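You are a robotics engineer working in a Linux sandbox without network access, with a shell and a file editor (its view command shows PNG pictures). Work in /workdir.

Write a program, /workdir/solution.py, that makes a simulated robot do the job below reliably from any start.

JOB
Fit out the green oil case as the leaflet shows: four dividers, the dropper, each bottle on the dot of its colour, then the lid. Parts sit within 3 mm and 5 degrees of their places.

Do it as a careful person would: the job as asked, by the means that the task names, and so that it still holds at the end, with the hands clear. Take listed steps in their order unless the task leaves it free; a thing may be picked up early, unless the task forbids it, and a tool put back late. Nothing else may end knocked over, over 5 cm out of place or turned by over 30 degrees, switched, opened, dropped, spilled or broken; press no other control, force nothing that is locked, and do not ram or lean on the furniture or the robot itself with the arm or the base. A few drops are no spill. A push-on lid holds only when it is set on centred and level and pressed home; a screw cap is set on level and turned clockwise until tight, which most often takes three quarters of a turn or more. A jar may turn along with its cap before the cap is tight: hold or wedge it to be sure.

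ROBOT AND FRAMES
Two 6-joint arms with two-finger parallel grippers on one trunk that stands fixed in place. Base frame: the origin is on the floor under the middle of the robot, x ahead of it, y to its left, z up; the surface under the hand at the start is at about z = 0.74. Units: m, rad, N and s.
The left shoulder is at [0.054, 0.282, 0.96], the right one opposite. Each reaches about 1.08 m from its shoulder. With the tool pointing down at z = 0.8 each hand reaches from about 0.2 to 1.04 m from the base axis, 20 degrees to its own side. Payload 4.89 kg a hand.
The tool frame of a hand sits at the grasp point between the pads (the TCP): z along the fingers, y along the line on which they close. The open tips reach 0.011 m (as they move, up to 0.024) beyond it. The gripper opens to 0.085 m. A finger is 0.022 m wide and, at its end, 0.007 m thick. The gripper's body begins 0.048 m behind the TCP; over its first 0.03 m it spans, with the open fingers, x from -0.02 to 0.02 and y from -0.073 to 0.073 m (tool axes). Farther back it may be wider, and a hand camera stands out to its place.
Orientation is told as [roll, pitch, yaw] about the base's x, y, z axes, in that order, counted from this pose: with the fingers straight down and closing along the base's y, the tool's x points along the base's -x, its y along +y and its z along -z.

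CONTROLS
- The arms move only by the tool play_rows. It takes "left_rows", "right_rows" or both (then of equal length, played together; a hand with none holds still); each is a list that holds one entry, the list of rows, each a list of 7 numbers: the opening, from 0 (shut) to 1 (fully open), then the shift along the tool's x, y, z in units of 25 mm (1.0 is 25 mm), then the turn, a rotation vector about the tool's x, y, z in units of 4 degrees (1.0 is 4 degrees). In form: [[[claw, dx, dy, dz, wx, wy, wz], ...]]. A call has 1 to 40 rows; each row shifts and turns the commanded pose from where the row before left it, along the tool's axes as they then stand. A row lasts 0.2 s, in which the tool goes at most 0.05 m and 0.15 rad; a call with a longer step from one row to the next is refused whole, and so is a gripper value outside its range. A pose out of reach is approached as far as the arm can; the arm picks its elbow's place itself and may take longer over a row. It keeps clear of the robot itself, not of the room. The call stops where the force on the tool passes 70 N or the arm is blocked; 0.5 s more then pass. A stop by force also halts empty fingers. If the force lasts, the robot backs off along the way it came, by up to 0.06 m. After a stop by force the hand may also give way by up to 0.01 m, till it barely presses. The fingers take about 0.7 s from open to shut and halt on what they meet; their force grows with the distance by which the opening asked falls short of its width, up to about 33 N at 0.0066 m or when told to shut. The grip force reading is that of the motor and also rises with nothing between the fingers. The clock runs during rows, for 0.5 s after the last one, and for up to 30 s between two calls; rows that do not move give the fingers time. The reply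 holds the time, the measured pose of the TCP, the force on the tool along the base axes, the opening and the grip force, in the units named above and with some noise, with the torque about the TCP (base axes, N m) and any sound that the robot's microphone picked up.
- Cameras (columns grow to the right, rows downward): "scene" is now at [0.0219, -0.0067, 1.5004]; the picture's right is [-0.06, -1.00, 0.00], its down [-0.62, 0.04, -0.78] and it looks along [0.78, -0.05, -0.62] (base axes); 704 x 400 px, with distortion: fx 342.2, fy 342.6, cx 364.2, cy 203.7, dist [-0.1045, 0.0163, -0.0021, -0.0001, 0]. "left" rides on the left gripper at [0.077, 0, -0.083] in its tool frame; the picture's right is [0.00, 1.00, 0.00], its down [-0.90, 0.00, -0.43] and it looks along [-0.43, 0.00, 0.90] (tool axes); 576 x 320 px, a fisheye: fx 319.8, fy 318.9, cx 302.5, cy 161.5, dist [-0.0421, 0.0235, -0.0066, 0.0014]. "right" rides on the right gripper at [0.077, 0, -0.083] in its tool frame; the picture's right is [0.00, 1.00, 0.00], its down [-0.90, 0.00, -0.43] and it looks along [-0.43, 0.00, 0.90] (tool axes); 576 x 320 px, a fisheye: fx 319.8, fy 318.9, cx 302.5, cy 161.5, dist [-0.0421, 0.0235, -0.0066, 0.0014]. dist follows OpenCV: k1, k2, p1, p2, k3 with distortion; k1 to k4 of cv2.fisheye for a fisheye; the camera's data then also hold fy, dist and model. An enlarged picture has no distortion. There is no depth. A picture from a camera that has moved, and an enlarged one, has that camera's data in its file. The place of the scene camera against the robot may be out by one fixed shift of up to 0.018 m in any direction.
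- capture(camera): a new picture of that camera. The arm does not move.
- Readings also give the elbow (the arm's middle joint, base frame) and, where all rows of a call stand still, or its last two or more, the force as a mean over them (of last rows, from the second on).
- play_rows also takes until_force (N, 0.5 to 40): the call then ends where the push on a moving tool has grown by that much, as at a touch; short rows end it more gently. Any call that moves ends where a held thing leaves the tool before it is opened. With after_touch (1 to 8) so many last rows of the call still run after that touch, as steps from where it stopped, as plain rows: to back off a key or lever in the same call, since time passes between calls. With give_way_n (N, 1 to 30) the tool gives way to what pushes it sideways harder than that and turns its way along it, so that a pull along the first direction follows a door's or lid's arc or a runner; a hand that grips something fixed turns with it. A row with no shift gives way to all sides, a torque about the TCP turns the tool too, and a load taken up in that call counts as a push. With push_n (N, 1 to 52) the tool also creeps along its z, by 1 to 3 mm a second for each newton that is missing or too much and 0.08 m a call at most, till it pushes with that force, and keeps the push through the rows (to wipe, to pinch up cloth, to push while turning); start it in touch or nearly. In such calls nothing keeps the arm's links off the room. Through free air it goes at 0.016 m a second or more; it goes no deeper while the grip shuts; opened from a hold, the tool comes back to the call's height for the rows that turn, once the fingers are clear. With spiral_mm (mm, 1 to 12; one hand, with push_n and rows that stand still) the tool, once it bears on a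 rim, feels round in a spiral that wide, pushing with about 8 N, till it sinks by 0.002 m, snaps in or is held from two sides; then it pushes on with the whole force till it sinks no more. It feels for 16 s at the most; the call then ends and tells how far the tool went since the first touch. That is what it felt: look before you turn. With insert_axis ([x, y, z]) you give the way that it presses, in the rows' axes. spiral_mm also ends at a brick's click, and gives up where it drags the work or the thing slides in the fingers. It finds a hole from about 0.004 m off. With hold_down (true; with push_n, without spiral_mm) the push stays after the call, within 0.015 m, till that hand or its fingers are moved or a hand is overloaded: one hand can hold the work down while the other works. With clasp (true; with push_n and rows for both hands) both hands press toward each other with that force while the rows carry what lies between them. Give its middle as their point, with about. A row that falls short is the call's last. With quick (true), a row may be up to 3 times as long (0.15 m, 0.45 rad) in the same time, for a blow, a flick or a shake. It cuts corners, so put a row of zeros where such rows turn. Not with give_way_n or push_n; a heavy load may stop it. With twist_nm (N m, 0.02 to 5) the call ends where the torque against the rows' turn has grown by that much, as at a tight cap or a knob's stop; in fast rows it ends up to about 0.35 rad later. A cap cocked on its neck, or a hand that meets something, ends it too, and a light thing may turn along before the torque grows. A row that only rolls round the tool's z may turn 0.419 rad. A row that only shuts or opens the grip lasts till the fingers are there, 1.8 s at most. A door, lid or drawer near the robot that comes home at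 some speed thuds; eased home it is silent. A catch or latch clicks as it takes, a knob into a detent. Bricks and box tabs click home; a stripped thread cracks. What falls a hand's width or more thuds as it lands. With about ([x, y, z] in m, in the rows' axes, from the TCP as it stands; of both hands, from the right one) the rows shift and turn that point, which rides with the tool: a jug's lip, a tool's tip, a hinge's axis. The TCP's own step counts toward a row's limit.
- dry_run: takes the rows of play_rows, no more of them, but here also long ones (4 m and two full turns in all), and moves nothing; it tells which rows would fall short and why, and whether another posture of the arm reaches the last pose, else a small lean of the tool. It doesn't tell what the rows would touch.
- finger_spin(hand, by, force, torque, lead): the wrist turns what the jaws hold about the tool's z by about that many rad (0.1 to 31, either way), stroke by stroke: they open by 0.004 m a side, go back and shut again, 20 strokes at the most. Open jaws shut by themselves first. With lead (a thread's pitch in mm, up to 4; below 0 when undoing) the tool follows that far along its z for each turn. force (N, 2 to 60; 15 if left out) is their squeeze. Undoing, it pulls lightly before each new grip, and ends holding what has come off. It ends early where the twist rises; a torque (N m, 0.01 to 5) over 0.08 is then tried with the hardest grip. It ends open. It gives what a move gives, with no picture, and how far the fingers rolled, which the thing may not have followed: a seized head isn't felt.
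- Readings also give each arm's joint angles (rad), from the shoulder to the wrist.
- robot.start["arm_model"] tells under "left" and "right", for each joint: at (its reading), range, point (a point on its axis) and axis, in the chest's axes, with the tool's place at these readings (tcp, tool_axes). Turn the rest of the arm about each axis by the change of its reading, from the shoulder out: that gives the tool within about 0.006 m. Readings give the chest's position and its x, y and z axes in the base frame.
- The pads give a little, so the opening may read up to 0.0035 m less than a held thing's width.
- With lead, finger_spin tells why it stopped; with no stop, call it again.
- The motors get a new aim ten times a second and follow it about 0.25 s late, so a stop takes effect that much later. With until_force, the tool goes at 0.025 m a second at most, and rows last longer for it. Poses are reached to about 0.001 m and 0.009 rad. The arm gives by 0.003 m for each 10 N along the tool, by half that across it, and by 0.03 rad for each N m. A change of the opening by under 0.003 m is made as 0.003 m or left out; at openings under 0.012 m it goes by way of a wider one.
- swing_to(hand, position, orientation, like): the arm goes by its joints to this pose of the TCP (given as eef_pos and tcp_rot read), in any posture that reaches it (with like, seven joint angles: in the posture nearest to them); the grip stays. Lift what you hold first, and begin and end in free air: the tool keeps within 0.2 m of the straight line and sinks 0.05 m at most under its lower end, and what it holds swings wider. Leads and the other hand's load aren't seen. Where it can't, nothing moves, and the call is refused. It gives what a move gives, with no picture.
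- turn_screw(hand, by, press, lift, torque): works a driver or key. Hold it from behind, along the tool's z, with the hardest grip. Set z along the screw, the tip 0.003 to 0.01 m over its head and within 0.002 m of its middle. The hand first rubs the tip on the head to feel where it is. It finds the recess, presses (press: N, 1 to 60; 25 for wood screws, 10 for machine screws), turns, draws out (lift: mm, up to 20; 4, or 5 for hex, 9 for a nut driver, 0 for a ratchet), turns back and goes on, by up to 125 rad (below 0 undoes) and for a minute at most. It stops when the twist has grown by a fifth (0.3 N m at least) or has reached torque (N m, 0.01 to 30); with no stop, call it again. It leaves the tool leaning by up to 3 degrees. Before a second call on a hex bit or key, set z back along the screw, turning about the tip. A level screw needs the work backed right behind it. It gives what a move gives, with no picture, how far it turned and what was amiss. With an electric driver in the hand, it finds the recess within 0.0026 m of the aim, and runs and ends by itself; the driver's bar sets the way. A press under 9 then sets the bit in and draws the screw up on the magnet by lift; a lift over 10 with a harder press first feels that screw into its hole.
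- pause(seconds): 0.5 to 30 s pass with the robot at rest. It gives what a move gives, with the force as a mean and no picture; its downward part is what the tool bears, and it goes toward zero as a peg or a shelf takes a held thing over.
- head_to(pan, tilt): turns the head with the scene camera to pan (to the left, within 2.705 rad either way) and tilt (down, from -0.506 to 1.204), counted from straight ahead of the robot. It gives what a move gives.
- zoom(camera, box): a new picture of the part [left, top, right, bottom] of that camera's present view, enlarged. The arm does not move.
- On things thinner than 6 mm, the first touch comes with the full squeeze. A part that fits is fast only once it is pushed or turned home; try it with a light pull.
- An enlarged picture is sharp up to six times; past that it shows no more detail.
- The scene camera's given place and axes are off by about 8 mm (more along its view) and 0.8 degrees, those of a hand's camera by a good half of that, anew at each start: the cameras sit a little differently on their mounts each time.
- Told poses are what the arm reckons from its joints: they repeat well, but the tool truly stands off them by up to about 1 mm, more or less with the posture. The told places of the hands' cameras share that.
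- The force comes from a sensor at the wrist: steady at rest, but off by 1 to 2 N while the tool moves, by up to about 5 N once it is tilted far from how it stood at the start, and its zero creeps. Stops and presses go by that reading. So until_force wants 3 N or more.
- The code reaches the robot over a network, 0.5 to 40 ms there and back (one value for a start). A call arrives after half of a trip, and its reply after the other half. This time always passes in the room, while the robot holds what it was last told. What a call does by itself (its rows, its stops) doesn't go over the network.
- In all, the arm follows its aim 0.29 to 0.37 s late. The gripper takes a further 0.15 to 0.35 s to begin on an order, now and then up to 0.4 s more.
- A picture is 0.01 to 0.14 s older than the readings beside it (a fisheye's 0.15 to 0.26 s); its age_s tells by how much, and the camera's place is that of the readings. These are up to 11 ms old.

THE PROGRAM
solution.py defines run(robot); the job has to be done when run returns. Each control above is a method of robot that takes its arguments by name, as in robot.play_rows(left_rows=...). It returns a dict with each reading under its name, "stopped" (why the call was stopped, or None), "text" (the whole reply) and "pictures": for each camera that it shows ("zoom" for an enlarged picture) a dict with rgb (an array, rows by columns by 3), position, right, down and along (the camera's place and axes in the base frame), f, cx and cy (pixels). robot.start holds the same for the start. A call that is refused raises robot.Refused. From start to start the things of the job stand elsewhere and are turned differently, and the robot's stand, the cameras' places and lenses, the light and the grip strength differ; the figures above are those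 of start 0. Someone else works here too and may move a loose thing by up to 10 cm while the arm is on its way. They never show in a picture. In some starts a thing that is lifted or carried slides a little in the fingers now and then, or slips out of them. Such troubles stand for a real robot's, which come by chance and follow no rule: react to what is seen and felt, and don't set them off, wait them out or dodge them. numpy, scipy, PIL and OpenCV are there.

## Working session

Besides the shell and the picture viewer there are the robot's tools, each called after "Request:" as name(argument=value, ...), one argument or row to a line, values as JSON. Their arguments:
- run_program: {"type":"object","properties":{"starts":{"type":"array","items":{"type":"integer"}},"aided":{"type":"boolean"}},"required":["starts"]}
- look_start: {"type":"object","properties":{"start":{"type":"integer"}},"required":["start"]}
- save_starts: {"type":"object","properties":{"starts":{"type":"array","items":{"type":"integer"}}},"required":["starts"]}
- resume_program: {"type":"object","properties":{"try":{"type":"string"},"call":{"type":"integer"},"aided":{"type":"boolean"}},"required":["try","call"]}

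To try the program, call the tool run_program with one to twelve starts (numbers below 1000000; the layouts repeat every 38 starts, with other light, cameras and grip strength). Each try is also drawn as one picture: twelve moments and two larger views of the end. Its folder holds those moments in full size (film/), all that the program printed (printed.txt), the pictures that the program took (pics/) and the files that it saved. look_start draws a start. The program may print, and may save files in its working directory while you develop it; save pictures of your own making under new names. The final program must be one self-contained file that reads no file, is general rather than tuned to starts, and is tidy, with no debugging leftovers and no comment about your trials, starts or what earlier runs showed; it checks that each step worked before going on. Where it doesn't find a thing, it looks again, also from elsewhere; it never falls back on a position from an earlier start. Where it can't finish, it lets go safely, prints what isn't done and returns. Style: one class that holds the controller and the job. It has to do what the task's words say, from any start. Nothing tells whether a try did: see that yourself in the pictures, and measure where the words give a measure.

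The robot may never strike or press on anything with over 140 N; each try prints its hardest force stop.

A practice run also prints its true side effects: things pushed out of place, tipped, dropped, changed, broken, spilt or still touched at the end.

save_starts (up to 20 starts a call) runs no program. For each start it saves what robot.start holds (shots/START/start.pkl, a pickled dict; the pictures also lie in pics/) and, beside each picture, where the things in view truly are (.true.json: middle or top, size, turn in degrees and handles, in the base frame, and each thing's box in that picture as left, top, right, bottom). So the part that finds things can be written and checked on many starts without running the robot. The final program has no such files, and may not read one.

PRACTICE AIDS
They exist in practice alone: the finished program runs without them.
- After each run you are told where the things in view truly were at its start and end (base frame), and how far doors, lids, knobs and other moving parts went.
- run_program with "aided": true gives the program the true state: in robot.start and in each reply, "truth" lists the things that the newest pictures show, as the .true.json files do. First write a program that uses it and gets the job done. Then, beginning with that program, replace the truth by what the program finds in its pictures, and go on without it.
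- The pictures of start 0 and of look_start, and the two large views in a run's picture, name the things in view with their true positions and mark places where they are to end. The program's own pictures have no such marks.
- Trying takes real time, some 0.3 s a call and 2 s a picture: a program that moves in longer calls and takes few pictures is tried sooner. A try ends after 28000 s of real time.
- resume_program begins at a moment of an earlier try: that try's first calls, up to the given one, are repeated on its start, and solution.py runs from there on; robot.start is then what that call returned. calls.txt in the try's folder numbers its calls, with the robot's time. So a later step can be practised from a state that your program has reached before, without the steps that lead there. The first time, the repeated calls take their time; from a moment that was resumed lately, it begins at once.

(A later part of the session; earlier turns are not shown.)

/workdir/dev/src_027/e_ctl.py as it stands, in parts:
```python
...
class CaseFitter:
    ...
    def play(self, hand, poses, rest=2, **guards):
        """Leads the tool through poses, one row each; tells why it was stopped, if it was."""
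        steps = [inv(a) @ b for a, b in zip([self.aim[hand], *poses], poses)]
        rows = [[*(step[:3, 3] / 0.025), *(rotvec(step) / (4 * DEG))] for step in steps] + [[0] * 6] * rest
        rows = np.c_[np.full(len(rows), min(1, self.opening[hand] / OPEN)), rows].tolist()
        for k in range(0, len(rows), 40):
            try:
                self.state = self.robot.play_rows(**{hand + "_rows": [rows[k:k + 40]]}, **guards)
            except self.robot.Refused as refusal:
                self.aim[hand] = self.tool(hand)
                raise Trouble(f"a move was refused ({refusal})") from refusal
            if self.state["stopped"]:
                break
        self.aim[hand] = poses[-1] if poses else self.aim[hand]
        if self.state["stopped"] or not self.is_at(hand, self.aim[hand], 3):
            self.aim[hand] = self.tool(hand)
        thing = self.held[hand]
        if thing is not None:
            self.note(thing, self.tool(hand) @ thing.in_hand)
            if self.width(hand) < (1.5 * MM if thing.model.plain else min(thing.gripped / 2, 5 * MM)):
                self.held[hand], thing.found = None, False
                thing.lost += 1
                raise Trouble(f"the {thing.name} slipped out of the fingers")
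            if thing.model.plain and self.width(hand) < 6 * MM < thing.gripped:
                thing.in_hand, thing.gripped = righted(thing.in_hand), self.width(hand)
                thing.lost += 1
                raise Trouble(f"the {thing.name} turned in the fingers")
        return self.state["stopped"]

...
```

Request:
run_program(
  starts=[129,130,132,133,134,135,138,139,141,144,145,148],
  aided=true,
)

```text
start 129: the program ran to its end; ended at 902 s after 508 calls; force stops 0; side effects: none; picture: runs/027_start129/film.png
truly, at the start (base frame, m): oil case middle [0.727, -0.057, 0.764], turned 48.0 degrees; pale divider middle [0.719, 0.217, 0.763], turned -90.0 degrees; dark divider middle [0.773, 0.216, 0.763], turned -90.0 degrees; pale divider middle [0.692, 0.217, 0.763], turned -90.0 degrees; dark divider middle [0.746, 0.217, 0.763], turned -90.0 degrees; glass dropper middle [0.773, -0.29, 0.756], turned 178.0 degrees; lavender bottle middle [0.921, -0.147, 0.752], turned -179.0 degrees; eucalyptus bottle middle [0.672, -0.319, 0.77], turned 2.0 degrees; tea tree bottle middle [0.971, -0.256, 0.768], turned -98.0 degrees; peppermint bottle middle [0.701, -0.219, 0.777], turned -40.0 degrees; lemon bottle middle [0.908, -0.41, 0.777], turned -38.0 degrees; mandarin bottle middle [0.852, -0.229, 0.777], turned -96.0 degrees; clove bottle middle [0.637, -0.243, 0.77], turned 92.0 degrees; geranium bottle middle [0.959, -0.437, 0.77], turned 133.0 degrees; frankincense bottle middle [0.991, -0.343, 0.752], turned 93.0 degrees; oil case lid middle [0.906, 0.288, 0.779], turned 115.0 degrees
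truly, at the end (base frame, m): oil case middle [0.614, -0.027, 0.764], turned 48.0 degrees; pale divider middle [0.621, -0.049, 0.761], turned 48.0 degrees; dark divider middle [0.595, -0.049, 0.761], turned -42.0 degrees; pale divider middle [0.591, -0.022, 0.761], turned 48.0 degrees; dark divider middle [0.618, -0.022, 0.761], turned -42.0 degrees; glass dropper middle [0.653, 0.017, 0.786], turned 48.0 degrees; eucalyptus bottle middle [0.576, -0.009, 0.776], turned 37.0 degrees; peppermint bottle middle [0.583, -0.063, 0.776], turned -39.0 degrees; lemon bottle middle [0.606, -0.036, 0.776], turned -26.0 degrees; mandarin bottle middle [0.631, -0.008, 0.776], turned -10.0 degrees; clove bottle middle [0.612, -0.089, 0.776], turned 94.0 degrees; geranium bottle middle [0.637, -0.062, 0.776], turned -133.0 degrees; oil case lid middle [0.614, -0.026, 0.802], turned 48.0 degrees
The case is fitted out and closed.

start 130: the program ran to its end; ended at 796 s after 447 calls; force stops 0; side effects: none; picture: runs/027_start130/film.png
truly, at the start (base frame, m): oil case middle [0.786, 0.072, 0.764], turned 91.0 degrees; pale divider middle [0.722, 0.343, 0.763], turned -93.0 degrees; dark divider middle [0.776, 0.34, 0.763], turned -93.0 degrees; pale divider middle [0.695, 0.344, 0.763], turned -93.0 degrees; dark divider middle [0.749, 0.341, 0.763], turned -93.0 degrees; glass dropper middle [0.896, -0.341, 0.751], turned 158.0 degrees; lavender bottle middle [0.782, -0.281, 0.777], turned 32.0 degrees; eucalyptus bottle middle [0.613, -0.104, 0.77], turned 123.0 degrees; tea tree bottle middle [0.848, -0.128, 0.777], turned -95.0 degrees; peppermint bottle middle [0.639, -0.33, 0.77], turned 175.0 degrees; lemon bottle middle [0.844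, -0.086, 0.77], turned 86.0 degrees; mandarin bottle middle [0.942, -0.217, 0.777], turned 152.0 degrees; clove bottle middle [0.702, -0.147, 0.777], turned 7.0 degrees; geranium bottle middle [0.906, -0.087, 0.77], turned -141.0 degrees; frankincense bottle middle [0.756, -0.06, 0.752], turned -179.0 degrees; oil case lid middle [0.881, 0.435, 0.779], turned 174.0 degrees
truly, at the end (base frame, m): oil case middle [0.633, 0.052, 0.764], turned 110.0 degrees; pale divider middle [0.656, 0.048, 0.761], turned 110.0 degrees; dark divider middle [0.643, 0.024, 0.761], turned -160.0 degrees; pale divider middle [0.618, 0.034, 0.761], turned 110.0 degrees; dark divider middle [0.63, 0.058, 0.761], turned -160.0 degrees; glass dropper middle [0.613, 0.106, 0.786], turned 110.0 degrees; lavender bottle middle [0.611, -0.008, 0.776], turned 111.0 degrees; eucalyptus bottle middle [0.599, 0.027, 0.776], turned -175.0 degrees; tea tree bottle middle [0.587, 0.061, 0.776], turned -129.0 degrees; peppermint bottle middle [0.65, 0.007, 0.776], turned -116.0 degrees; mandarin bottle middle [0.624, 0.075, 0.776], turned 113.0 degrees; clove bottle middle [0.687, 0.021, 0.776], turned -24.0 degrees; frankincense bottle middle [0.662, 0.089, 0.776], turned -96.0 degrees; oil case lid middle [0.633, 0.052, 0.802], turned 110.0 degrees; folded blue t-shirt middle [0.615, -0.66, 0.771], turned -89.0 degrees
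The case is fitted out and closed.

start 132: the program ran to its end; ended at 960 s after 522 calls; force stops 0; side effects: none; picture: runs/027_start132/film.png
truly, at the start (base frame, m): oil case middle [0.81, 0.007, 0.764], turned -90.0 degrees; pale divider middle [0.725, 0.285, 0.763], turned -89.0 degrees; dark divider middle [0.779, 0.286, 0.763], turned -89.0 degrees; pale divider middle [0.698, 0.284, 0.763], turned -89.0 degrees; dark divider middle [0.752, 0.285, 0.763], turned -89.0 degrees; glass dropper middle [0.864, -0.186, 0.756], turned -8.0 degrees; lavender bottle middle [0.849, -0.32, 0.777], turned 116.0 degrees; eucalyptus bottle middle [0.734, -0.108, 0.752], turned -4.0 degrees; tea tree bottle middle [0.936, -0.382, 0.777], turned -59.0 degrees; peppermint bottle middle [0.726, -0.436, 0.752], turned -3.0 degrees; lemon bottle middle [0.771, -0.304, 0.777], turned 84.0 degrees; mandarin bottle middle [0.815, -0.185, 0.777], turned -100.0 degrees; clove bottle middle [0.63, -0.299, 0.77], turned 51.0 degrees; geranium bottle middle [0.993, -0.261, 0.752], turned 87.0 degrees; frankincense bottle middle [0.929, -0.137, 0.77], turned -172.0 degrees; oil case lid middle [0.88, 0.353, 0.78], turned -74.0 degrees
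truly, at the end (base frame, m): oil case middle [0.615, 0.009, 0.764], turned -69.0 degrees; pale divider middle [0.592, 0.013, 0.761], turned -69.0 degrees; dark divider middle [0.605, 0.037, 0.761], turned 21.0 degrees; pale divider middle [0.629, 0.027, 0.761], turned -69.0 degrees; dark divider middle [0.617, 0.003, 0.761], turned -159.0 degrees; glass dropper middle [0.636, -0.044, 0.786], turned -69.0 degrees; lavender bottle middle [0.635, 0.068, 0.776], turned -159.0 degrees; eucalyptus bottle middle [0.648, 0.034, 0.776], turned 130.0 degrees; tea tree bottle middle [0.661, 0.001, 0.776], turned 21.0 degrees; peppermint bottle middle [0.599, 0.052, 0.776], turned 51.0 degrees; lemon bottle middle [0.611, 0.02, 0.776], turned 145.0 degrees; mandarin bottle middle [0.624, -0.014, 0.776], turned -114.0 degrees; clove bottle middle [0.561, 0.04, 0.776], turned 125.0 degrees; geranium bottle middle [0.574, 0.005, 0.776], turned 94.0 degrees; frankincense bottle middle [0.587, -0.028, 0.776], turned -169.0 degrees; oil case lid middle [0.615, 0.008, 0.802], turned -69.0 degrees
The case is fitted out and closed.

start 133: the program ran to its end; ended at 902 s after 471 calls; force stops 0; side effects: none; picture: runs/027_start133/film.png
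truly, at the start (base frame, m): oil case middle [0.787, 0.012, 0.764], turned 142.0 degrees; pale divider middle [0.723, 0.279, 0.763], turned -87.0 degrees; dark divider middle [0.777, 0.282, 0.763], turned -87.0 degrees; pale divider middle [0.697, 0.278, 0.763], turned -87.0 degrees; dark divider middle [0.75, 0.281, 0.763], turned -87.0 degrees; glass dropper middle [0.817, -0.364, 0.762], turned -91.0 degrees; lavender bottle middle [0.913, -0.107, 0.752], turned 176.0 degrees; eucalyptus bottle middle [0.608, -0.178, 0.77], turned 93.0 degrees; tea tree bottle middle [0.997, -0.341, 0.752], turned -93.0 degrees; peppermint bottle middle [0.699, -0.373, 0.777], turned 65.0 degrees; lemon bottle middle [0.9, -0.377, 0.777], turned -147.0 degrees; mandarin bottle middle [0.997, -0.259, 0.752], turned 92.0 degrees; clove bottle middle [0.66, -0.296, 0.77], turned 54.0 degrees; geranium bottle middle [0.755, -0.1, 0.752], turned 1.0 degrees; frankincense bottle middle [0.853, -0.249, 0.777], turned -76.0 degrees; oil case lid middle [0.87, 0.371, 0.78], turned -91.0 degrees
truly, at the end (base frame, m): oil case middle [0.625, 0.009, 0.764], turned 142.0 degrees; pale divider middle [0.646, 0.017, 0.761], turned -38.0 degrees; dark divider middle [0.648, -0.01, 0.761], turned -128.0 degrees; pale divider middle [0.622, -0.014, 0.761], turned -38.0 degrees; dark divider middle [0.62, 0.013, 0.761], turned -128.0 degrees; glass dropper middle [0.579, 0.044, 0.786], turned 143.0 degrees; lavender bottle middle [0.638, -0.053, 0.776], turned -70.0 degrees; eucalyptus bottle middle [0.61, -0.03, 0.776], turned 83.0 degrees; tea tree bottle middle [0.581, -0.007, 0.776], turned -20.0 degrees; peppermint bottle middle [0.663, -0.021, 0.776], turned 173.0 degrees; lemon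 bottle middle [0.635, 0.002, 0.776], turned -128.0 degrees; mandarin bottle middle [0.606, 0.024, 0.776], turned -173.0 degrees; clove bottle middle [0.686, 0.011, 0.776], turned 66.0 degrees; geranium bottle middle [0.658, 0.033, 0.776], turned 64.0 degrees; frankincense bottle middle [0.63, 0.055, 0.776], turned -52.0 degrees; oil case lid middle [0.624, 0.009, 0.802], turned -37.0 degrees
The case is fitted out and closed.

start 134: the program ran to its end; ended at 845 s after 456 calls; force stops 0; side effects: none; picture: runs/027_start134/film.png
truly, at the start (base frame, m): oil case middle [0.794, -0.003, 0.764], turned 132.0 degrees; pale divider middle [0.729, 0.32, 0.763], turned -88.0 degrees; dark divider middle [0.783, 0.322, 0.763], turned -88.0 degrees; pale divider middle [0.702, 0.319, 0.763], turned -88.0 degrees; dark divider middle [0.756, 0.321, 0.763], turned -88.0 degrees; glass dropper middle [0.882, -0.26, 0.764], turned -167.0 degrees; lavender bottle middle [0.769, -0.311, 0.777], turned -139.0 degrees; eucalyptus bottle middle [0.6, -0.265, 0.77], turned 130.0 degrees; tea tree bottle middle [0.972, -0.201, 0.765], turned -21.0 degrees; peppermint bottle middle [0.62, -0.161, 0.77], turned -160.0 degrees; lemon bottle middle [0.935, -0.441, 0.752], turned 176.0 degrees; mandarin bottle middle [0.995, -0.315, 0.752], turned 88.0 degrees; clove bottle middle [0.572, -0.149, 0.77], turned 165.0 degrees; geranium bottle middle [0.769, -0.252, 0.777], turned 146.0 degrees; frankincense bottle middle [0.781, -0.435, 0.752], turned -178.0 degrees; oil case lid middle [0.957, 0.381, 0.779], turned -130.0 degrees
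truly, at the end (base frame, m): oil case middle [0.633, 0.001, 0.764], turned 132.0 degrees; pale divider middle [0.656, 0.006, 0.761], turned 132.0 degrees; dark divider middle [0.653, -0.021, 0.761], turned -138.0 degrees; pale divider middle [0.626, -0.021, 0.761], turned 132.0 degrees; dark divider middle [0.629, 0.006, 0.761], turned -138.0 degrees; glass dropper middle [0.596, 0.044, 0.786], turned 132.0 degrees; lavender bottle middle [0.635, -0.061, 0.776], turned -139.0 degrees; eucalyptus bottle middle [0.611, -0.034, 0.776], turned 104.0 degrees; tea tree bottle middle [0.587, -0.007, 0.776], turned 64.0 degrees; peppermint bottle middle [0.665, -0.035, 0.776], turned 176.0 degrees; lemon bottle middle [0.642, -0.008, 0.776], turned 125.0 degrees; mandarin bottle middle [0.618, 0.018, 0.776], turned -128.0 degrees; clove bottle middle [0.694, -0.008, 0.776], turned 147.0 degrees; geranium bottle middle [0.671, 0.019, 0.776], turned 149.0 degrees; frankincense bottle middle [0.646, 0.045, 0.776], turned 158.0 degrees; oil case lid middle [0.633, 0.001, 0.802], turned 132.0 degrees
The case is fitted out and closed.

start 135: the program ran to its end; ended at 993 s after 528 calls; force stops 0; side effects: none; picture: runs/027_start135/film.png
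truly, at the start (base frame, m): oil case middle [0.834, -0.001, 0.764], turned 89.0 degrees; pale divider middle [0.725, 0.292, 0.763], turned -99.0 degrees; dark divider middle [0.778, 0.283, 0.763], turned -99.0 degrees; pale divider middle [0.698, 0.296, 0.763], turned -99.0 degrees; dark divider middle [0.751, 0.287, 0.763], turned -99.0 degrees; glass dropper middle [0.787, -0.086, 0.748], turned -102.0 degrees; lavender bottle middle [0.978, -0.337, 0.752], turned 92.0 degrees; eucalyptus bottle middle [0.649, -0.24, 0.753], turned 91.0 degrees; tea tree bottle middle [0.778, -0.314, 0.777], turned -113.0 degrees; peppermint bottle middle [0.741, -0.367, 0.777], turned -3.0 degrees; lemon bottle middle [0.988, -0.383, 0.752], turned -88.0 degrees; mandarin bottle middle [0.862, -0.303, 0.777], turned -109.0 degrees; clove bottle middle [0.583, -0.312, 0.77], turned -130.0 degrees; geranium bottle middle [0.915, -0.095, 0.753], turned 172.0 degrees; frankincense bottle middle [0.862, -0.194, 0.777], turned 89.0 degrees; oil case lid middle [0.874, 0.269, 0.78], turned -99.0 degrees
truly, at the end (base frame, m): oil case middle [0.622, 0.011, 0.764], turned 69.0 degrees; pale divider middle [0.636, -0.008, 0.761], turned 69.0 degrees; dark divider middle [0.611, -0.018, 0.761], turned 159.0 degrees; pale divider middle [0.599, 0.007, 0.761], turned 69.0 degrees; dark divider middle [0.624, 0.016, 0.761], turned -21.0 degrees; glass dropper middle [0.642, 0.065, 0.786], turned 70.0 degrees; lavender bottle middle [0.567, -0.019, 0.776], turned 156.0 degrees; eucalyptus bottle middle [0.58, 0.014, 0.776], turned 56.0 degrees; tea tree bottle middle [0.594, 0.047, 0.776], turned -97.0 degrees; peppermint bottle middle [0.605, -0.034, 0.776], turned 38.0 degrees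; lemon bottle middle [0.618, 0.0, 0.776], turned 49.0 degrees; mandarin bottle middle [0.631, 0.033, 0.776], turned 9.0 degrees; clove bottle middle [0.642, -0.048, 0.776], turned -109.0 degrees; frankincense bottle middle [0.668, 0.019, 0.776], turned 108.0 degrees; oil case lid middle [0.621, 0.01, 0.802], turned -111.0 degrees
The case is fitted out and closed.

start 138: the program ran to its end; ended at 987 s after 533 calls; force stops 0; side effects: none; picture: runs/027_start138/film.png
truly, at the start (base frame, m): oil case middle [0.863, 0.068, 0.764], turned 112.0 degrees; pale divider middle [0.773, 0.348, 0.763], turned -95.0 degrees; dark divider middle [0.826, 0.344, 0.763], turned -95.0 degrees; pale divider middle [0.746, 0.35, 0.763], turned -95.0 degrees; dark divider middle [0.8, 0.346, 0.763], turned -95.0 degrees; glass dropper middle [0.878, -0.463, 0.748], turned 117.0 degrees; lavender bottle middle [0.865, -0.305, 0.777], turned -115.0 degrees; eucalyptus bottle middle [0.738, -0.365, 0.777], turned -83.0 degrees; tea tree bottle middle [0.814, -0.156, 0.777], turned -102.0 degrees; peppermint bottle middle [0.686, -0.151, 0.752], turned 94.0 degrees; lemon bottle middle [1.035, -0.291, 0.752], turned 89.0 degrees; mandarin bottle middle [1.019, -0.162, 0.768], turned 83.0 degrees; clove bottle middle [0.691, -0.2, 0.77], turned -95.0 degrees; geranium bottle middle [0.992, -0.241, 0.777], turned 174.0 degrees; frankincense bottle middle [1.01, -0.37, 0.77], turned -83.0 degrees; oil case lid middle [0.94, 0.387, 0.78], turned 65.0 degrees
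truly, at the end (base frame, m): oil case middle [0.676, -0.033, 0.764], turned 123.0 degrees; pale divider middle [0.699, -0.032, 0.761], turned 123.0 degrees; dark divider middle [0.693, -0.058, 0.761], turned 33.0 degrees; pale divider middle [0.666, -0.054, 0.761], turned 123.0 degrees; dark divider middle [0.673, -0.028, 0.761], turned -147.0 degrees; glass dropper middle [0.646, 0.016, 0.786], turned 123.0 degrees; lavender bottle middle [0.669, -0.095, 0.776], turned -143.0 degrees; eucalyptus bottle middle [0.649, -0.066, 0.776], turned -102.0 degrees; tea tree bottle middle [0.63, -0.035, 0.776], turned -102.0 degrees; peppermint bottle middle [0.702, -0.074, 0.776], turned 70.0 degrees; clove bottle middle [0.736, -0.052, 0.776], turned -116.0 degrees; geranium bottle middle [0.716, -0.021, 0.776], turned 166.0 degrees; frankincense bottle middle [0.696, 0.01, 0.776], turned -13.0 degrees; oil case lid middle [0.676, -0.033, 0.802], turned -57.0 degrees
The case is fitted out and closed.

start 139: the program ran to its end; ended at 824 s after 464 calls; force stops 0; side effects: none; picture: runs/027_start139/film.png
truly, at the start (base frame, m): oil case middle [0.819, 0.001, 0.764], turned -127.0 degrees; pale divider middle [0.727, 0.272, 0.763], turned -92.0 degrees; dark divider middle [0.781, 0.27, 0.763], turned -92.0 degrees; pale divider middle [0.7, 0.273, 0.763], turned -92.0 degrees; dark divider middle [0.754, 0.271, 0.763], turned -92.0 degrees; glass dropper middle [0.859, -0.165, 0.757], turned 32.0 degrees; lavender bottle middle [0.815, -0.305, 0.777], turned -115.0 degrees; eucalyptus bottle middle [0.672, -0.226, 0.77], turned -133.0 degrees; tea tree bottle middle [0.94, -0.378, 0.777], turned -147.0 degrees; peppermint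 bottle middle [0.721, -0.376, 0.777], turned -43.0 degrees; lemon bottle middle [0.895, -0.305, 0.777], turned -73.0 degrees; mandarin bottle middle [0.944, -0.165, 0.777], turned 148.0 degrees; clove bottle middle [0.583, -0.312, 0.77], turned -114.0 degrees; geranium bottle middle [0.935, -0.256, 0.777], turned -80.0 degrees; frankincense bottle middle [0.849, -0.404, 0.77], turned 7.0 degrees; oil case lid middle [0.918, 0.359, 0.779], turned 50.0 degrees
truly, at the end (base frame, m): oil case middle [0.634, 0.0, 0.764], turned -127.0 degrees; pale divider middle [0.625, 0.022, 0.761], turned 52.0 degrees; dark divider middle [0.652, 0.024, 0.761], turned 143.0 degrees; pale divider middle [0.657, -0.002, 0.761], turned 52.0 degrees; dark divider middle [0.63, -0.004, 0.761], turned 143.0 degrees; glass dropper middle [0.599, -0.045, 0.786], turned -128.0 degrees; lavender bottle middle [0.695, 0.015, 0.776], turned -85.0 degrees; eucalyptus bottle middle [0.673, -0.014, 0.776], turned -113.0 degrees; tea tree bottle middle [0.651, -0.042, 0.776], turned -112.0 degrees; peppermint bottle middle [0.663, 0.039, 0.776], turned -23.0 degrees; lemon bottle middle [0.642, 0.01, 0.776], turned -57.0 degrees; clove bottle middle [0.631, 0.063, 0.776], turned -98.0 degrees; geranium bottle middle [0.61, 0.034, 0.776], turned -69.0 degrees; frankincense bottle middle [0.588, 0.005, 0.776], turned 22.0 degrees; oil case lid middle [0.633, 0.001, 0.802], turned 52.0 degrees
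The case is fitted out and closed.

start 141: the program ran to its end; ended at 951 s after 517 calls; force stops 0; side effects: none; picture: runs/027_start141/film.png
truly, at the start (base frame, m): oil case middle [0.812, 0.08, 0.764], turned 21.0 degrees; pale divider middle [0.72, 0.421, 0.763], turned -89.0 degrees; dark divider middle [0.774, 0.422, 0.763], turned -89.0 degrees; pale divider middle [0.693, 0.42, 0.763], turned -89.0 degrees; dark divider middle [0.747, 0.421, 0.763], turned -89.0 degrees; glass dropper middle [0.9, -0.275, 0.756], turned 1.0 degrees; lavender bottle middle [0.84, -0.242, 0.777], turned 82.0 degrees; eucalyptus bottle middle [0.731, -0.027, 0.752], turned 1.0 degrees; tea tree bottle middle [0.77, -0.109, 0.777], turned 58.0 degrees; peppermint bottle middle [0.729, -0.283, 0.777], turned 163.0 degrees; lemon bottle middle [0.972, -0.066, 0.766], turned -133.0 degrees; mandarin bottle middle [0.896, -0.02, 0.752], turned -5.0 degrees; clove bottle middle [0.618, -0.165, 0.77], turned -47.0 degrees; geranium bottle middle [0.943, -0.197, 0.777], turned -125.0 degrees; frankincense bottle middle [0.847, -0.291, 0.777], turned -125.0 degrees; oil case lid middle [0.895, 0.486, 0.78], turned 177.0 degrees
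truly, at the end (base frame, m): oil case middle [0.591, 0.054, 0.764], turned 21.0 degrees; pale divider middle [0.587, 0.031, 0.761], turned -159.0 degrees; dark divider middle [0.563, 0.043, 0.761], turned -69.0 degrees; pale divider middle [0.572, 0.068, 0.761], turned -159.0 degrees; dark divider middle [0.597, 0.056, 0.761], turned 111.0 degrees; glass dropper middle [0.644, 0.075, 0.786], turned 21.0 degrees; lavender bottle middle [0.532, 0.073, 0.776], turned 110.0 degrees; eucalyptus bottle middle [0.565, 0.087, 0.776], turned -36.0 degrees; tea tree bottle middle [0.6, 0.1, 0.776], turned 77.0 degrees; peppermint bottle middle [0.547, 0.037, 0.776], turned 141.0 degrees; mandarin bottle middle [0.614, 0.064, 0.776], turned -118.0 degrees; clove bottle middle [0.561, 0.0, 0.776], turned -62.0 degrees; geranium bottle middle [0.594, 0.013, 0.776], turned -93.0 degrees; frankincense bottle middle [0.628, 0.025, 0.776], turned -62.0 degrees; oil case lid middle [0.59, 0.054, 0.802], turned -159.0 degrees; folded blue t-shirt middle [0.615, -0.61, 0.771], turned -89.0 degrees
The case is fitted out and closed.

start 144: the program ran to its end; ended at 951 s after 508 calls; force stops 0; side effects: none; picture: runs/027_start144/film.png
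truly, at the start (base frame, m): oil case middle [0.864, -0.084, 0.764], turned 59.0 degrees; pale divider middle [0.722, 0.224, 0.763], turned -88.0 degrees; dark divider middle [0.776, 0.225, 0.763], turned -88.0 degrees; pale divider middle [0.695, 0.223, 0.763], turned -88.0 degrees; dark divider middle [0.749, 0.225, 0.763], turned -88.0 degrees; glass dropper middle [0.883, -0.388, 0.764], turned -7.0 degrees; lavender bottle middle [0.801, -0.537, 0.753], turned 176.0 degrees; eucalyptus bottle middle [0.71, -0.462, 0.777], turned -121.0 degrees; tea tree bottle middle [0.994, -0.418, 0.752], turned 89.0 degrees; peppermint bottle middle [0.604, -0.318, 0.77], turned -143.0 degrees; lemon bottle middle [0.99, -0.481, 0.752], turned -89.0 degrees; mandarin bottle middle [0.779, -0.193, 0.753], turned 176.0 degrees; clove bottle middle [0.643, -0.247, 0.77], turned 13.0 degrees; geranium bottle middle [0.93, -0.267, 0.777], turned 6.0 degrees; frankincense bottle middle [0.992, -0.374, 0.753], turned -86.0 degrees; oil case lid middle [0.894, 0.277, 0.78], turned 52.0 degrees
truly, at the end (base frame, m): oil case middle [0.623, -0.027, 0.764], turned 59.0 degrees; pale divider middle [0.634, -0.048, 0.761], turned 59.0 degrees; dark divider middle [0.608, -0.052, 0.761], turned -31.0 degrees; pale divider middle [0.6, -0.027, 0.761], turned 59.0 degrees; dark divider middle [0.626, -0.022, 0.761], turned -31.0 degrees; glass dropper middle [0.653, 0.022, 0.786], turned 59.0 degrees; lavender bottle middle [0.563, -0.047, 0.776], turned -25.0 degrees; eucalyptus bottle middle [0.583, -0.018, 0.776], turned -76.0 degrees; tea tree bottle middle [0.601, 0.015, 0.776], turned 72.0 degrees; peppermint bottle middle [0.599, -0.068, 0.776], turned -108.0 degrees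; lemon bottle middle [0.617, -0.037, 0.776], turned -33.0 degrees; mandarin bottle middle [0.636, -0.006, 0.776], turned 160.0 degrees; clove bottle middle [0.632, -0.089, 0.776], turned 107.0 degrees; geranium bottle middle [0.651, -0.057, 0.776], turned 18.0 degrees; frankincense bottle middle [0.669, -0.027, 0.776], turned -132.0 degrees; oil case lid middle [0.623, -0.027, 0.802], turned 59.0 degrees
The case is fitted out and closed.

start 145: the program ran to its end; ended at 816 s after 463 calls; force stops 0; side effects: none; picture: runs/027_start145/film.png
truly, at the start (base frame, m): oil case middle [0.825, -0.067, 0.764], turned 69.0 degrees; pale divider middle [0.733, 0.181, 0.763], turned -88.0 degrees; dark divider middle [0.787, 0.183, 0.763], turned -88.0 degrees; pale divider middle [0.706, 0.181, 0.763], turned -88.0 degrees; dark divider middle [0.76, 0.182, 0.763], turned -88.0 degrees; glass dropper middle [0.952, -0.449, 0.756], turned 122.0 degrees; lavender bottle middle [0.769, -0.295, 0.777], turned 149.0 degrees; eucalyptus bottle middle [0.694, -0.237, 0.77], turned 71.0 degrees; tea tree bottle middle [0.855, -0.277, 0.777], turned -108.0 degrees; peppermint bottle middle [0.671, -0.362, 0.77], turned -137.0 degrees; lemon bottle middle [0.931, -0.484, 0.777], turned -104.0 degrees; mandarin bottle middle [0.973, -0.262, 0.767], turned 132.0 degrees; clove bottle middle [0.622, -0.357, 0.77], turned 67.0 degrees; geranium bottle middle [0.85, -0.345, 0.777], turned -71.0 degrees; frankincense bottle middle [0.779, -0.363, 0.777], turned -22.0 degrees; oil case lid middle [0.953, 0.229, 0.78], turned 179.0 degrees
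truly, at the end (base frame, m): oil case middle [0.596, -0.036, 0.764], turned 69.0 degrees; pale divider middle [0.61, -0.054, 0.761], turned -112.0 degrees; dark divider middle [0.585, -0.064, 0.761], turned -22.0 degrees; pale divider middle [0.573, -0.04, 0.761], turned -111.0 degrees; dark divider middle [0.599, -0.031, 0.761], turned -21.0 degrees; glass dropper middle [0.618, 0.017, 0.786], turned 69.0 degrees; lavender bottle middle [0.541, -0.066, 0.776], turned -179.0 degrees; eucalyptus bottle middle [0.555, -0.033, 0.776], turned 98.0 degrees; tea tree bottle middle [0.567, 0.002, 0.776], turned -83.0 degrees; peppermint bottle middle [0.579, -0.081, 0.776], turned -97.0 degrees; lemon bottle middle [0.592, -0.047, 0.776], turned -80.0 degrees; clove bottle middle [0.615, -0.095, 0.776], turned -171.0 degrees; geranium bottle middle [0.629, -0.061, 0.776], turned -142.0 degrees; frankincense bottle middle [0.641, -0.028, 0.776], turned 9.0 degrees; oil case lid middle [0.597, -0.036, 0.802], turned 69.0 degrees
The case is fitted out and closed.

start 148: the program ran to its end; ended at 887 s after 480 calls; force stops 0; side effects: none; picture: runs/027_start148/film.png
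truly, at the start (base frame, m): oil case middle [0.843, -0.046, 0.764], turned 37.0 degrees; pale divider middle [0.785, 0.256, 0.763], turned -86.0 degrees; dark divider middle [0.839, 0.259, 0.763], turned -86.0 degrees; pale divider middle [0.758, 0.254, 0.763], turned -86.0 degrees; dark divider middle [0.812, 0.258, 0.763], turned -86.0 degrees; glass dropper middle [0.886, -0.396, 0.756], turned 154.0 degrees; lavender bottle middle [0.86, -0.185, 0.77], turned -134.0 degrees; eucalyptus bottle middle [0.746, -0.333, 0.777], turned 131.0 degrees; tea tree bottle middle [1.022, -0.237, 0.766], turned -131.0 degrees; peppermint bottle middle [0.677, -0.239, 0.77], turned -5.0 degrees; lemon bottle middle [1.041, -0.374, 0.753], turned -90.0 degrees; mandarin bottle middle [0.865, -0.235, 0.777], turned -100.0 degrees; clove bottle middle [0.655, -0.347, 0.77], turned 10.0 degrees; geranium bottle middle [0.959, -0.422, 0.777], turned 16.0 degrees; frankincense bottle middle [0.865, -0.295, 0.777], turned -81.0 degrees; oil case lid middle [0.995, 0.345, 0.779], turned 70.0 degrees
truly, at the end (base frame, m): oil case middle [0.635, 0.0, 0.764], turned 37.0 degrees; pale divider middle [0.637, -0.023, 0.761], turned 37.0 degrees; dark divider middle [0.611, -0.018, 0.761], turned -53.0 degrees; pale divider middle [0.613, 0.009, 0.761], turned 37.0 degrees; dark divider middle [0.639, 0.004, 0.761], turned 127.0 degrees; glass dropper middle [0.681, 0.035, 0.786], turned 37.0 degrees; lavender bottle middle [0.573, 0.004, 0.776], turned -83.0 degrees; eucalyptus bottle middle [0.602, 0.025, 0.776], turned 159.0 degrees; tea tree bottle middle [0.63, 0.047, 0.776], turned -97.0 degrees; peppermint bottle middle [0.597, -0.028, 0.776], turned 1.0 degrees; lemon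 bottle middle [0.625, -0.007, 0.775], turned 17.0 degrees; mandarin bottle middle [0.654, 0.015, 0.776], turned -21.0 degrees; clove bottle middle [0.621, -0.061, 0.776], turned 11.0 degrees; geranium bottle middle [0.649, -0.04, 0.776], turned 96.0 degrees; frankincense bottle middle [0.678, -0.017, 0.776], turned -86.0 degrees; oil case lid middle [0.635, 0.001, 0.802], turned 37.0 degrees
The case is fitted out and closed.
```

```bash
cd /workdir; for d in runs/027_*; do echo "== $(basename $d) $(grep ^TRUE $d/log.txt | cut -c5-190)"; grep -E 'TROUBLE|NOT SEATED|SOUND|Error|obstacle|hand_over|put_down| push | find ' $d/log.txt | sed -E 's/ +/ /g; s/\[([0-9]+) t[0-9]+ cpu[0-9]+\]/\1/; s/TROUBLE//; s/slipped out of the fingers/SLIP/; s/ the / /g' | cut -c1-90 | tr '\n' ';'; echo; done
```

```text
== 027_start129  pa0.5 pa0.3 da0.5 da1.1 dr1.5 te0.8 bl0.3 pu2.1(0.4 -2.1 0.0) or1.5 ye0.1 gr1.2 wh1.0 pi1.5 re0.6 li1.0
53 find pink bottle;  74 pink bottle is nowhere to be seen; 421 find pink bottle;
== 027_start130  pa0.3 pa0.4 da1.0 da0.3 dr0.4 te0.2 bl0.5 pu1.5 or0.9 ye0.3 gr0.6 wh0.9 pi0.7 re0.4 li0.0

== 027_start132  pa0.5 pa0.0 da0.4 da0.8 dr0.7 te0.1 bl0.5 pu0.2 or0.7 ye0.4 gr2.2(2.1 0.5 0.0) wh0.8 pi1.1 re0.8 li1.0
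  139 dark divider came to a stop 18 mm above its seat;  191 fingers did not get hold of dropper;
== 027_start133  pa0.2 pa0.9 da0.4 da0.8 dr0.8 te0.9 bl0.2 pu0.9 or0.2 ye0.7 gr0.5 wh0.8 pi1.1 re1.5 li1.0

== 027_start134  pa0.3 pa0.5 da0.5 da0.3 dr1.4 te1.0 bl0.7 pu0.6 or1.3 ye1.0 gr0.3 wh0.9 pi0.3 re0.8 li0.0

== 027_start135  pa0.0 pa0.7 da0.6 da1.0 dr0.7 te1.0 bl0.4 pu0.7 or0.6 ye0.4 gr0.3 wh0.1 pi1.1 re0.2 li1.4
  162 dark divider came to a stop 16 mm above its seat;  174 dark divider came to a stop 17 mm above its seat;  186 dark divider came to a stop 29 mm above its seat;186 put_down left;
== 027_start138  pa0.2 pa0.4 da0.3 da0.7 dr1.5 te0.7 bl1.2 pu0.4 or0.1 ye1.0 gr0.8 wh1.2 pi0.3 re0.6 li0.0
  64 case SLIP; 64 find case; 308 obstacle yellow bottle ;  353 yellow bottle SLIP;353 find yellow bottle;
== 027_start139  pa0.5 pa0.5 da0.9 da0.1 dr1.0 te1.3 bl0.5 pu0.8 or0.5 ye0.9 gr0.7 wh0.4 pi0.8 re0.6 li1.4
  179 fingers did not get hold of dropper;  192 dropper SLIP;192 find dropper;
== 027_start141  pa0.7 pa0.0 da0.4 da0.2 dr0.7 te0.9 bl0.5 pu1.2 or1.5 ye0.7 gr0.8 wh0.4 pi0.7 re0.7 li1.0
 check #235 dark divider NOT SEATED s0.82 c0.97 n333 off (-0.2 2.5 -0.0) 0.1deg at(0.561 0;  185 fingers did not get hold of dropper;  199 fingers did not get hold of dropper;  479 lid SLIP;479 find lid;
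== 027_start144  pa0.3 pa0.4 da0.2 da0.8 dr0.5 te0.8 bl1.4 pu1.1 or0.8 ye0.3 gr0.7 wh0.6 pi0.9 re0.6 li0.0

== 027_start145  pa0.0 pa0.5 da1.0 da0.2 dr1.5 te1.3 bl0.7 pu0.7 or0.6 ye0.4 gr0.3 wh0.9 pi0.5 re1.2 li1.0
 175 obstacle dropper ;
== 027_start148  pa0.5 pa0.5 da0.9 da0.1 dr0.5 te0.6 bl0.7 pu1.0 or0.6 ye1.1 gr0.9 wh0.6 pi1.0 re0.3 li1.0
```

```bash
cd /workdir && cat dev/build.sh && dev/build.sh final && python3 dev/lint.py; wc -l solution.py; cat dev/judge.py; cat dev/j025.txt | head -3
```

```text
#!/bin/bash
cd /workdir/dev; if [ "$1" = final ]; then cat src/[a-g]*.py > ../solution.py; else cat src/[a-f]*.py devwrap.py > ../solution.py; fi; cd ..; python3 -c "import solution" ; python3 -m pyflakes solution.py 2>/dev/null | head; rm -rf log.txt __pycache__; wc -l solution.py
1950 solution.py
unused def run
unused def __init__
attr never read merit 1212
attr never read merit 1287
attr never read merit 1284
long 0 trailing 0
1950 solution.py
"""lines: start | case x y yaw | 4 dividers x y yaw (pale dark pale dark) | dropper x y yaw | 9 bottles x y | lid x y yaw ; mm; n = not listed"""
import sys,numpy as np
B=dict(purple=(-36,40),blue=(0,40),teal=(36,40),green=(-36,0),yellow=(0,0),orange=(36,0),red=(-36,-40),pink=(0,-40),white=(36,-40))
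for line in open(sys.argv[1]):
    if not line.strip(): continue
    s,c,d,dr,b,l=[np.array([float('nan' if x=='n' else x) for x in p.split()]) for p in line.split('|')]
    a=np.radians(c[2]); R=np.array([[np.cos(a),np.sin(a)],[-np.sin(a),np.cos(a)]]); loc=lambda p:R@(p[:2]-c[:2])+(12,0)
    dy=lambda y,off:abs((y-c[2]-off+90)%180-90); e=[]; ang=[]
    for k,p in enumerate(d.reshape(4,3)):
        e.append(min(np.linalg.norm(loc(p)-np.array((18,0) if k%2 else (0,20))*g) for g in(1,-1))); ang.append(dy(p[2],90*(k%2)))
    e.append(np.linalg.norm(loc(dr)-(69,0))); ang.append(dy(dr[2],0))
    e+=[np.linalg.norm(loc(p)-w) for p,w in zip(b.reshape(9,2),B.values())]
    e.append(np.linalg.norm(loc(l)-(12,0))); ang.append(dy(l[2],0))
    print(int(s[0]),'max %.1f mm %.0f deg'%(np.nanmax(e),np.nanmax(ang)),' '.join('%.1f'%x for x in e))
114|634 -1 -145|633 22 -144 659 16 126 656 -11 -144 630 -5 125|589 -36 -144|696 -7 668 -27 638 -48 674 27 645 6 615 -15 651 59 621 39 593 18|634 -2 -145
115|599 -28 110|622 -33 -70 610 -57 20 584 -47 -70 597 -23 20|580 25 -70|n n 565 -54 554 -19 616 -74 604 -40 591 -6 653 -59 641 -26 629 8|598 -29 110
116|590 11 160|608 26 160 618 1 70 595 -12 160 584 13 70|536 31 160|622 -43 589 -30 554 -18 635 -6 602 7 568 20 650 32 616 44 582 57|590 10 160
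```

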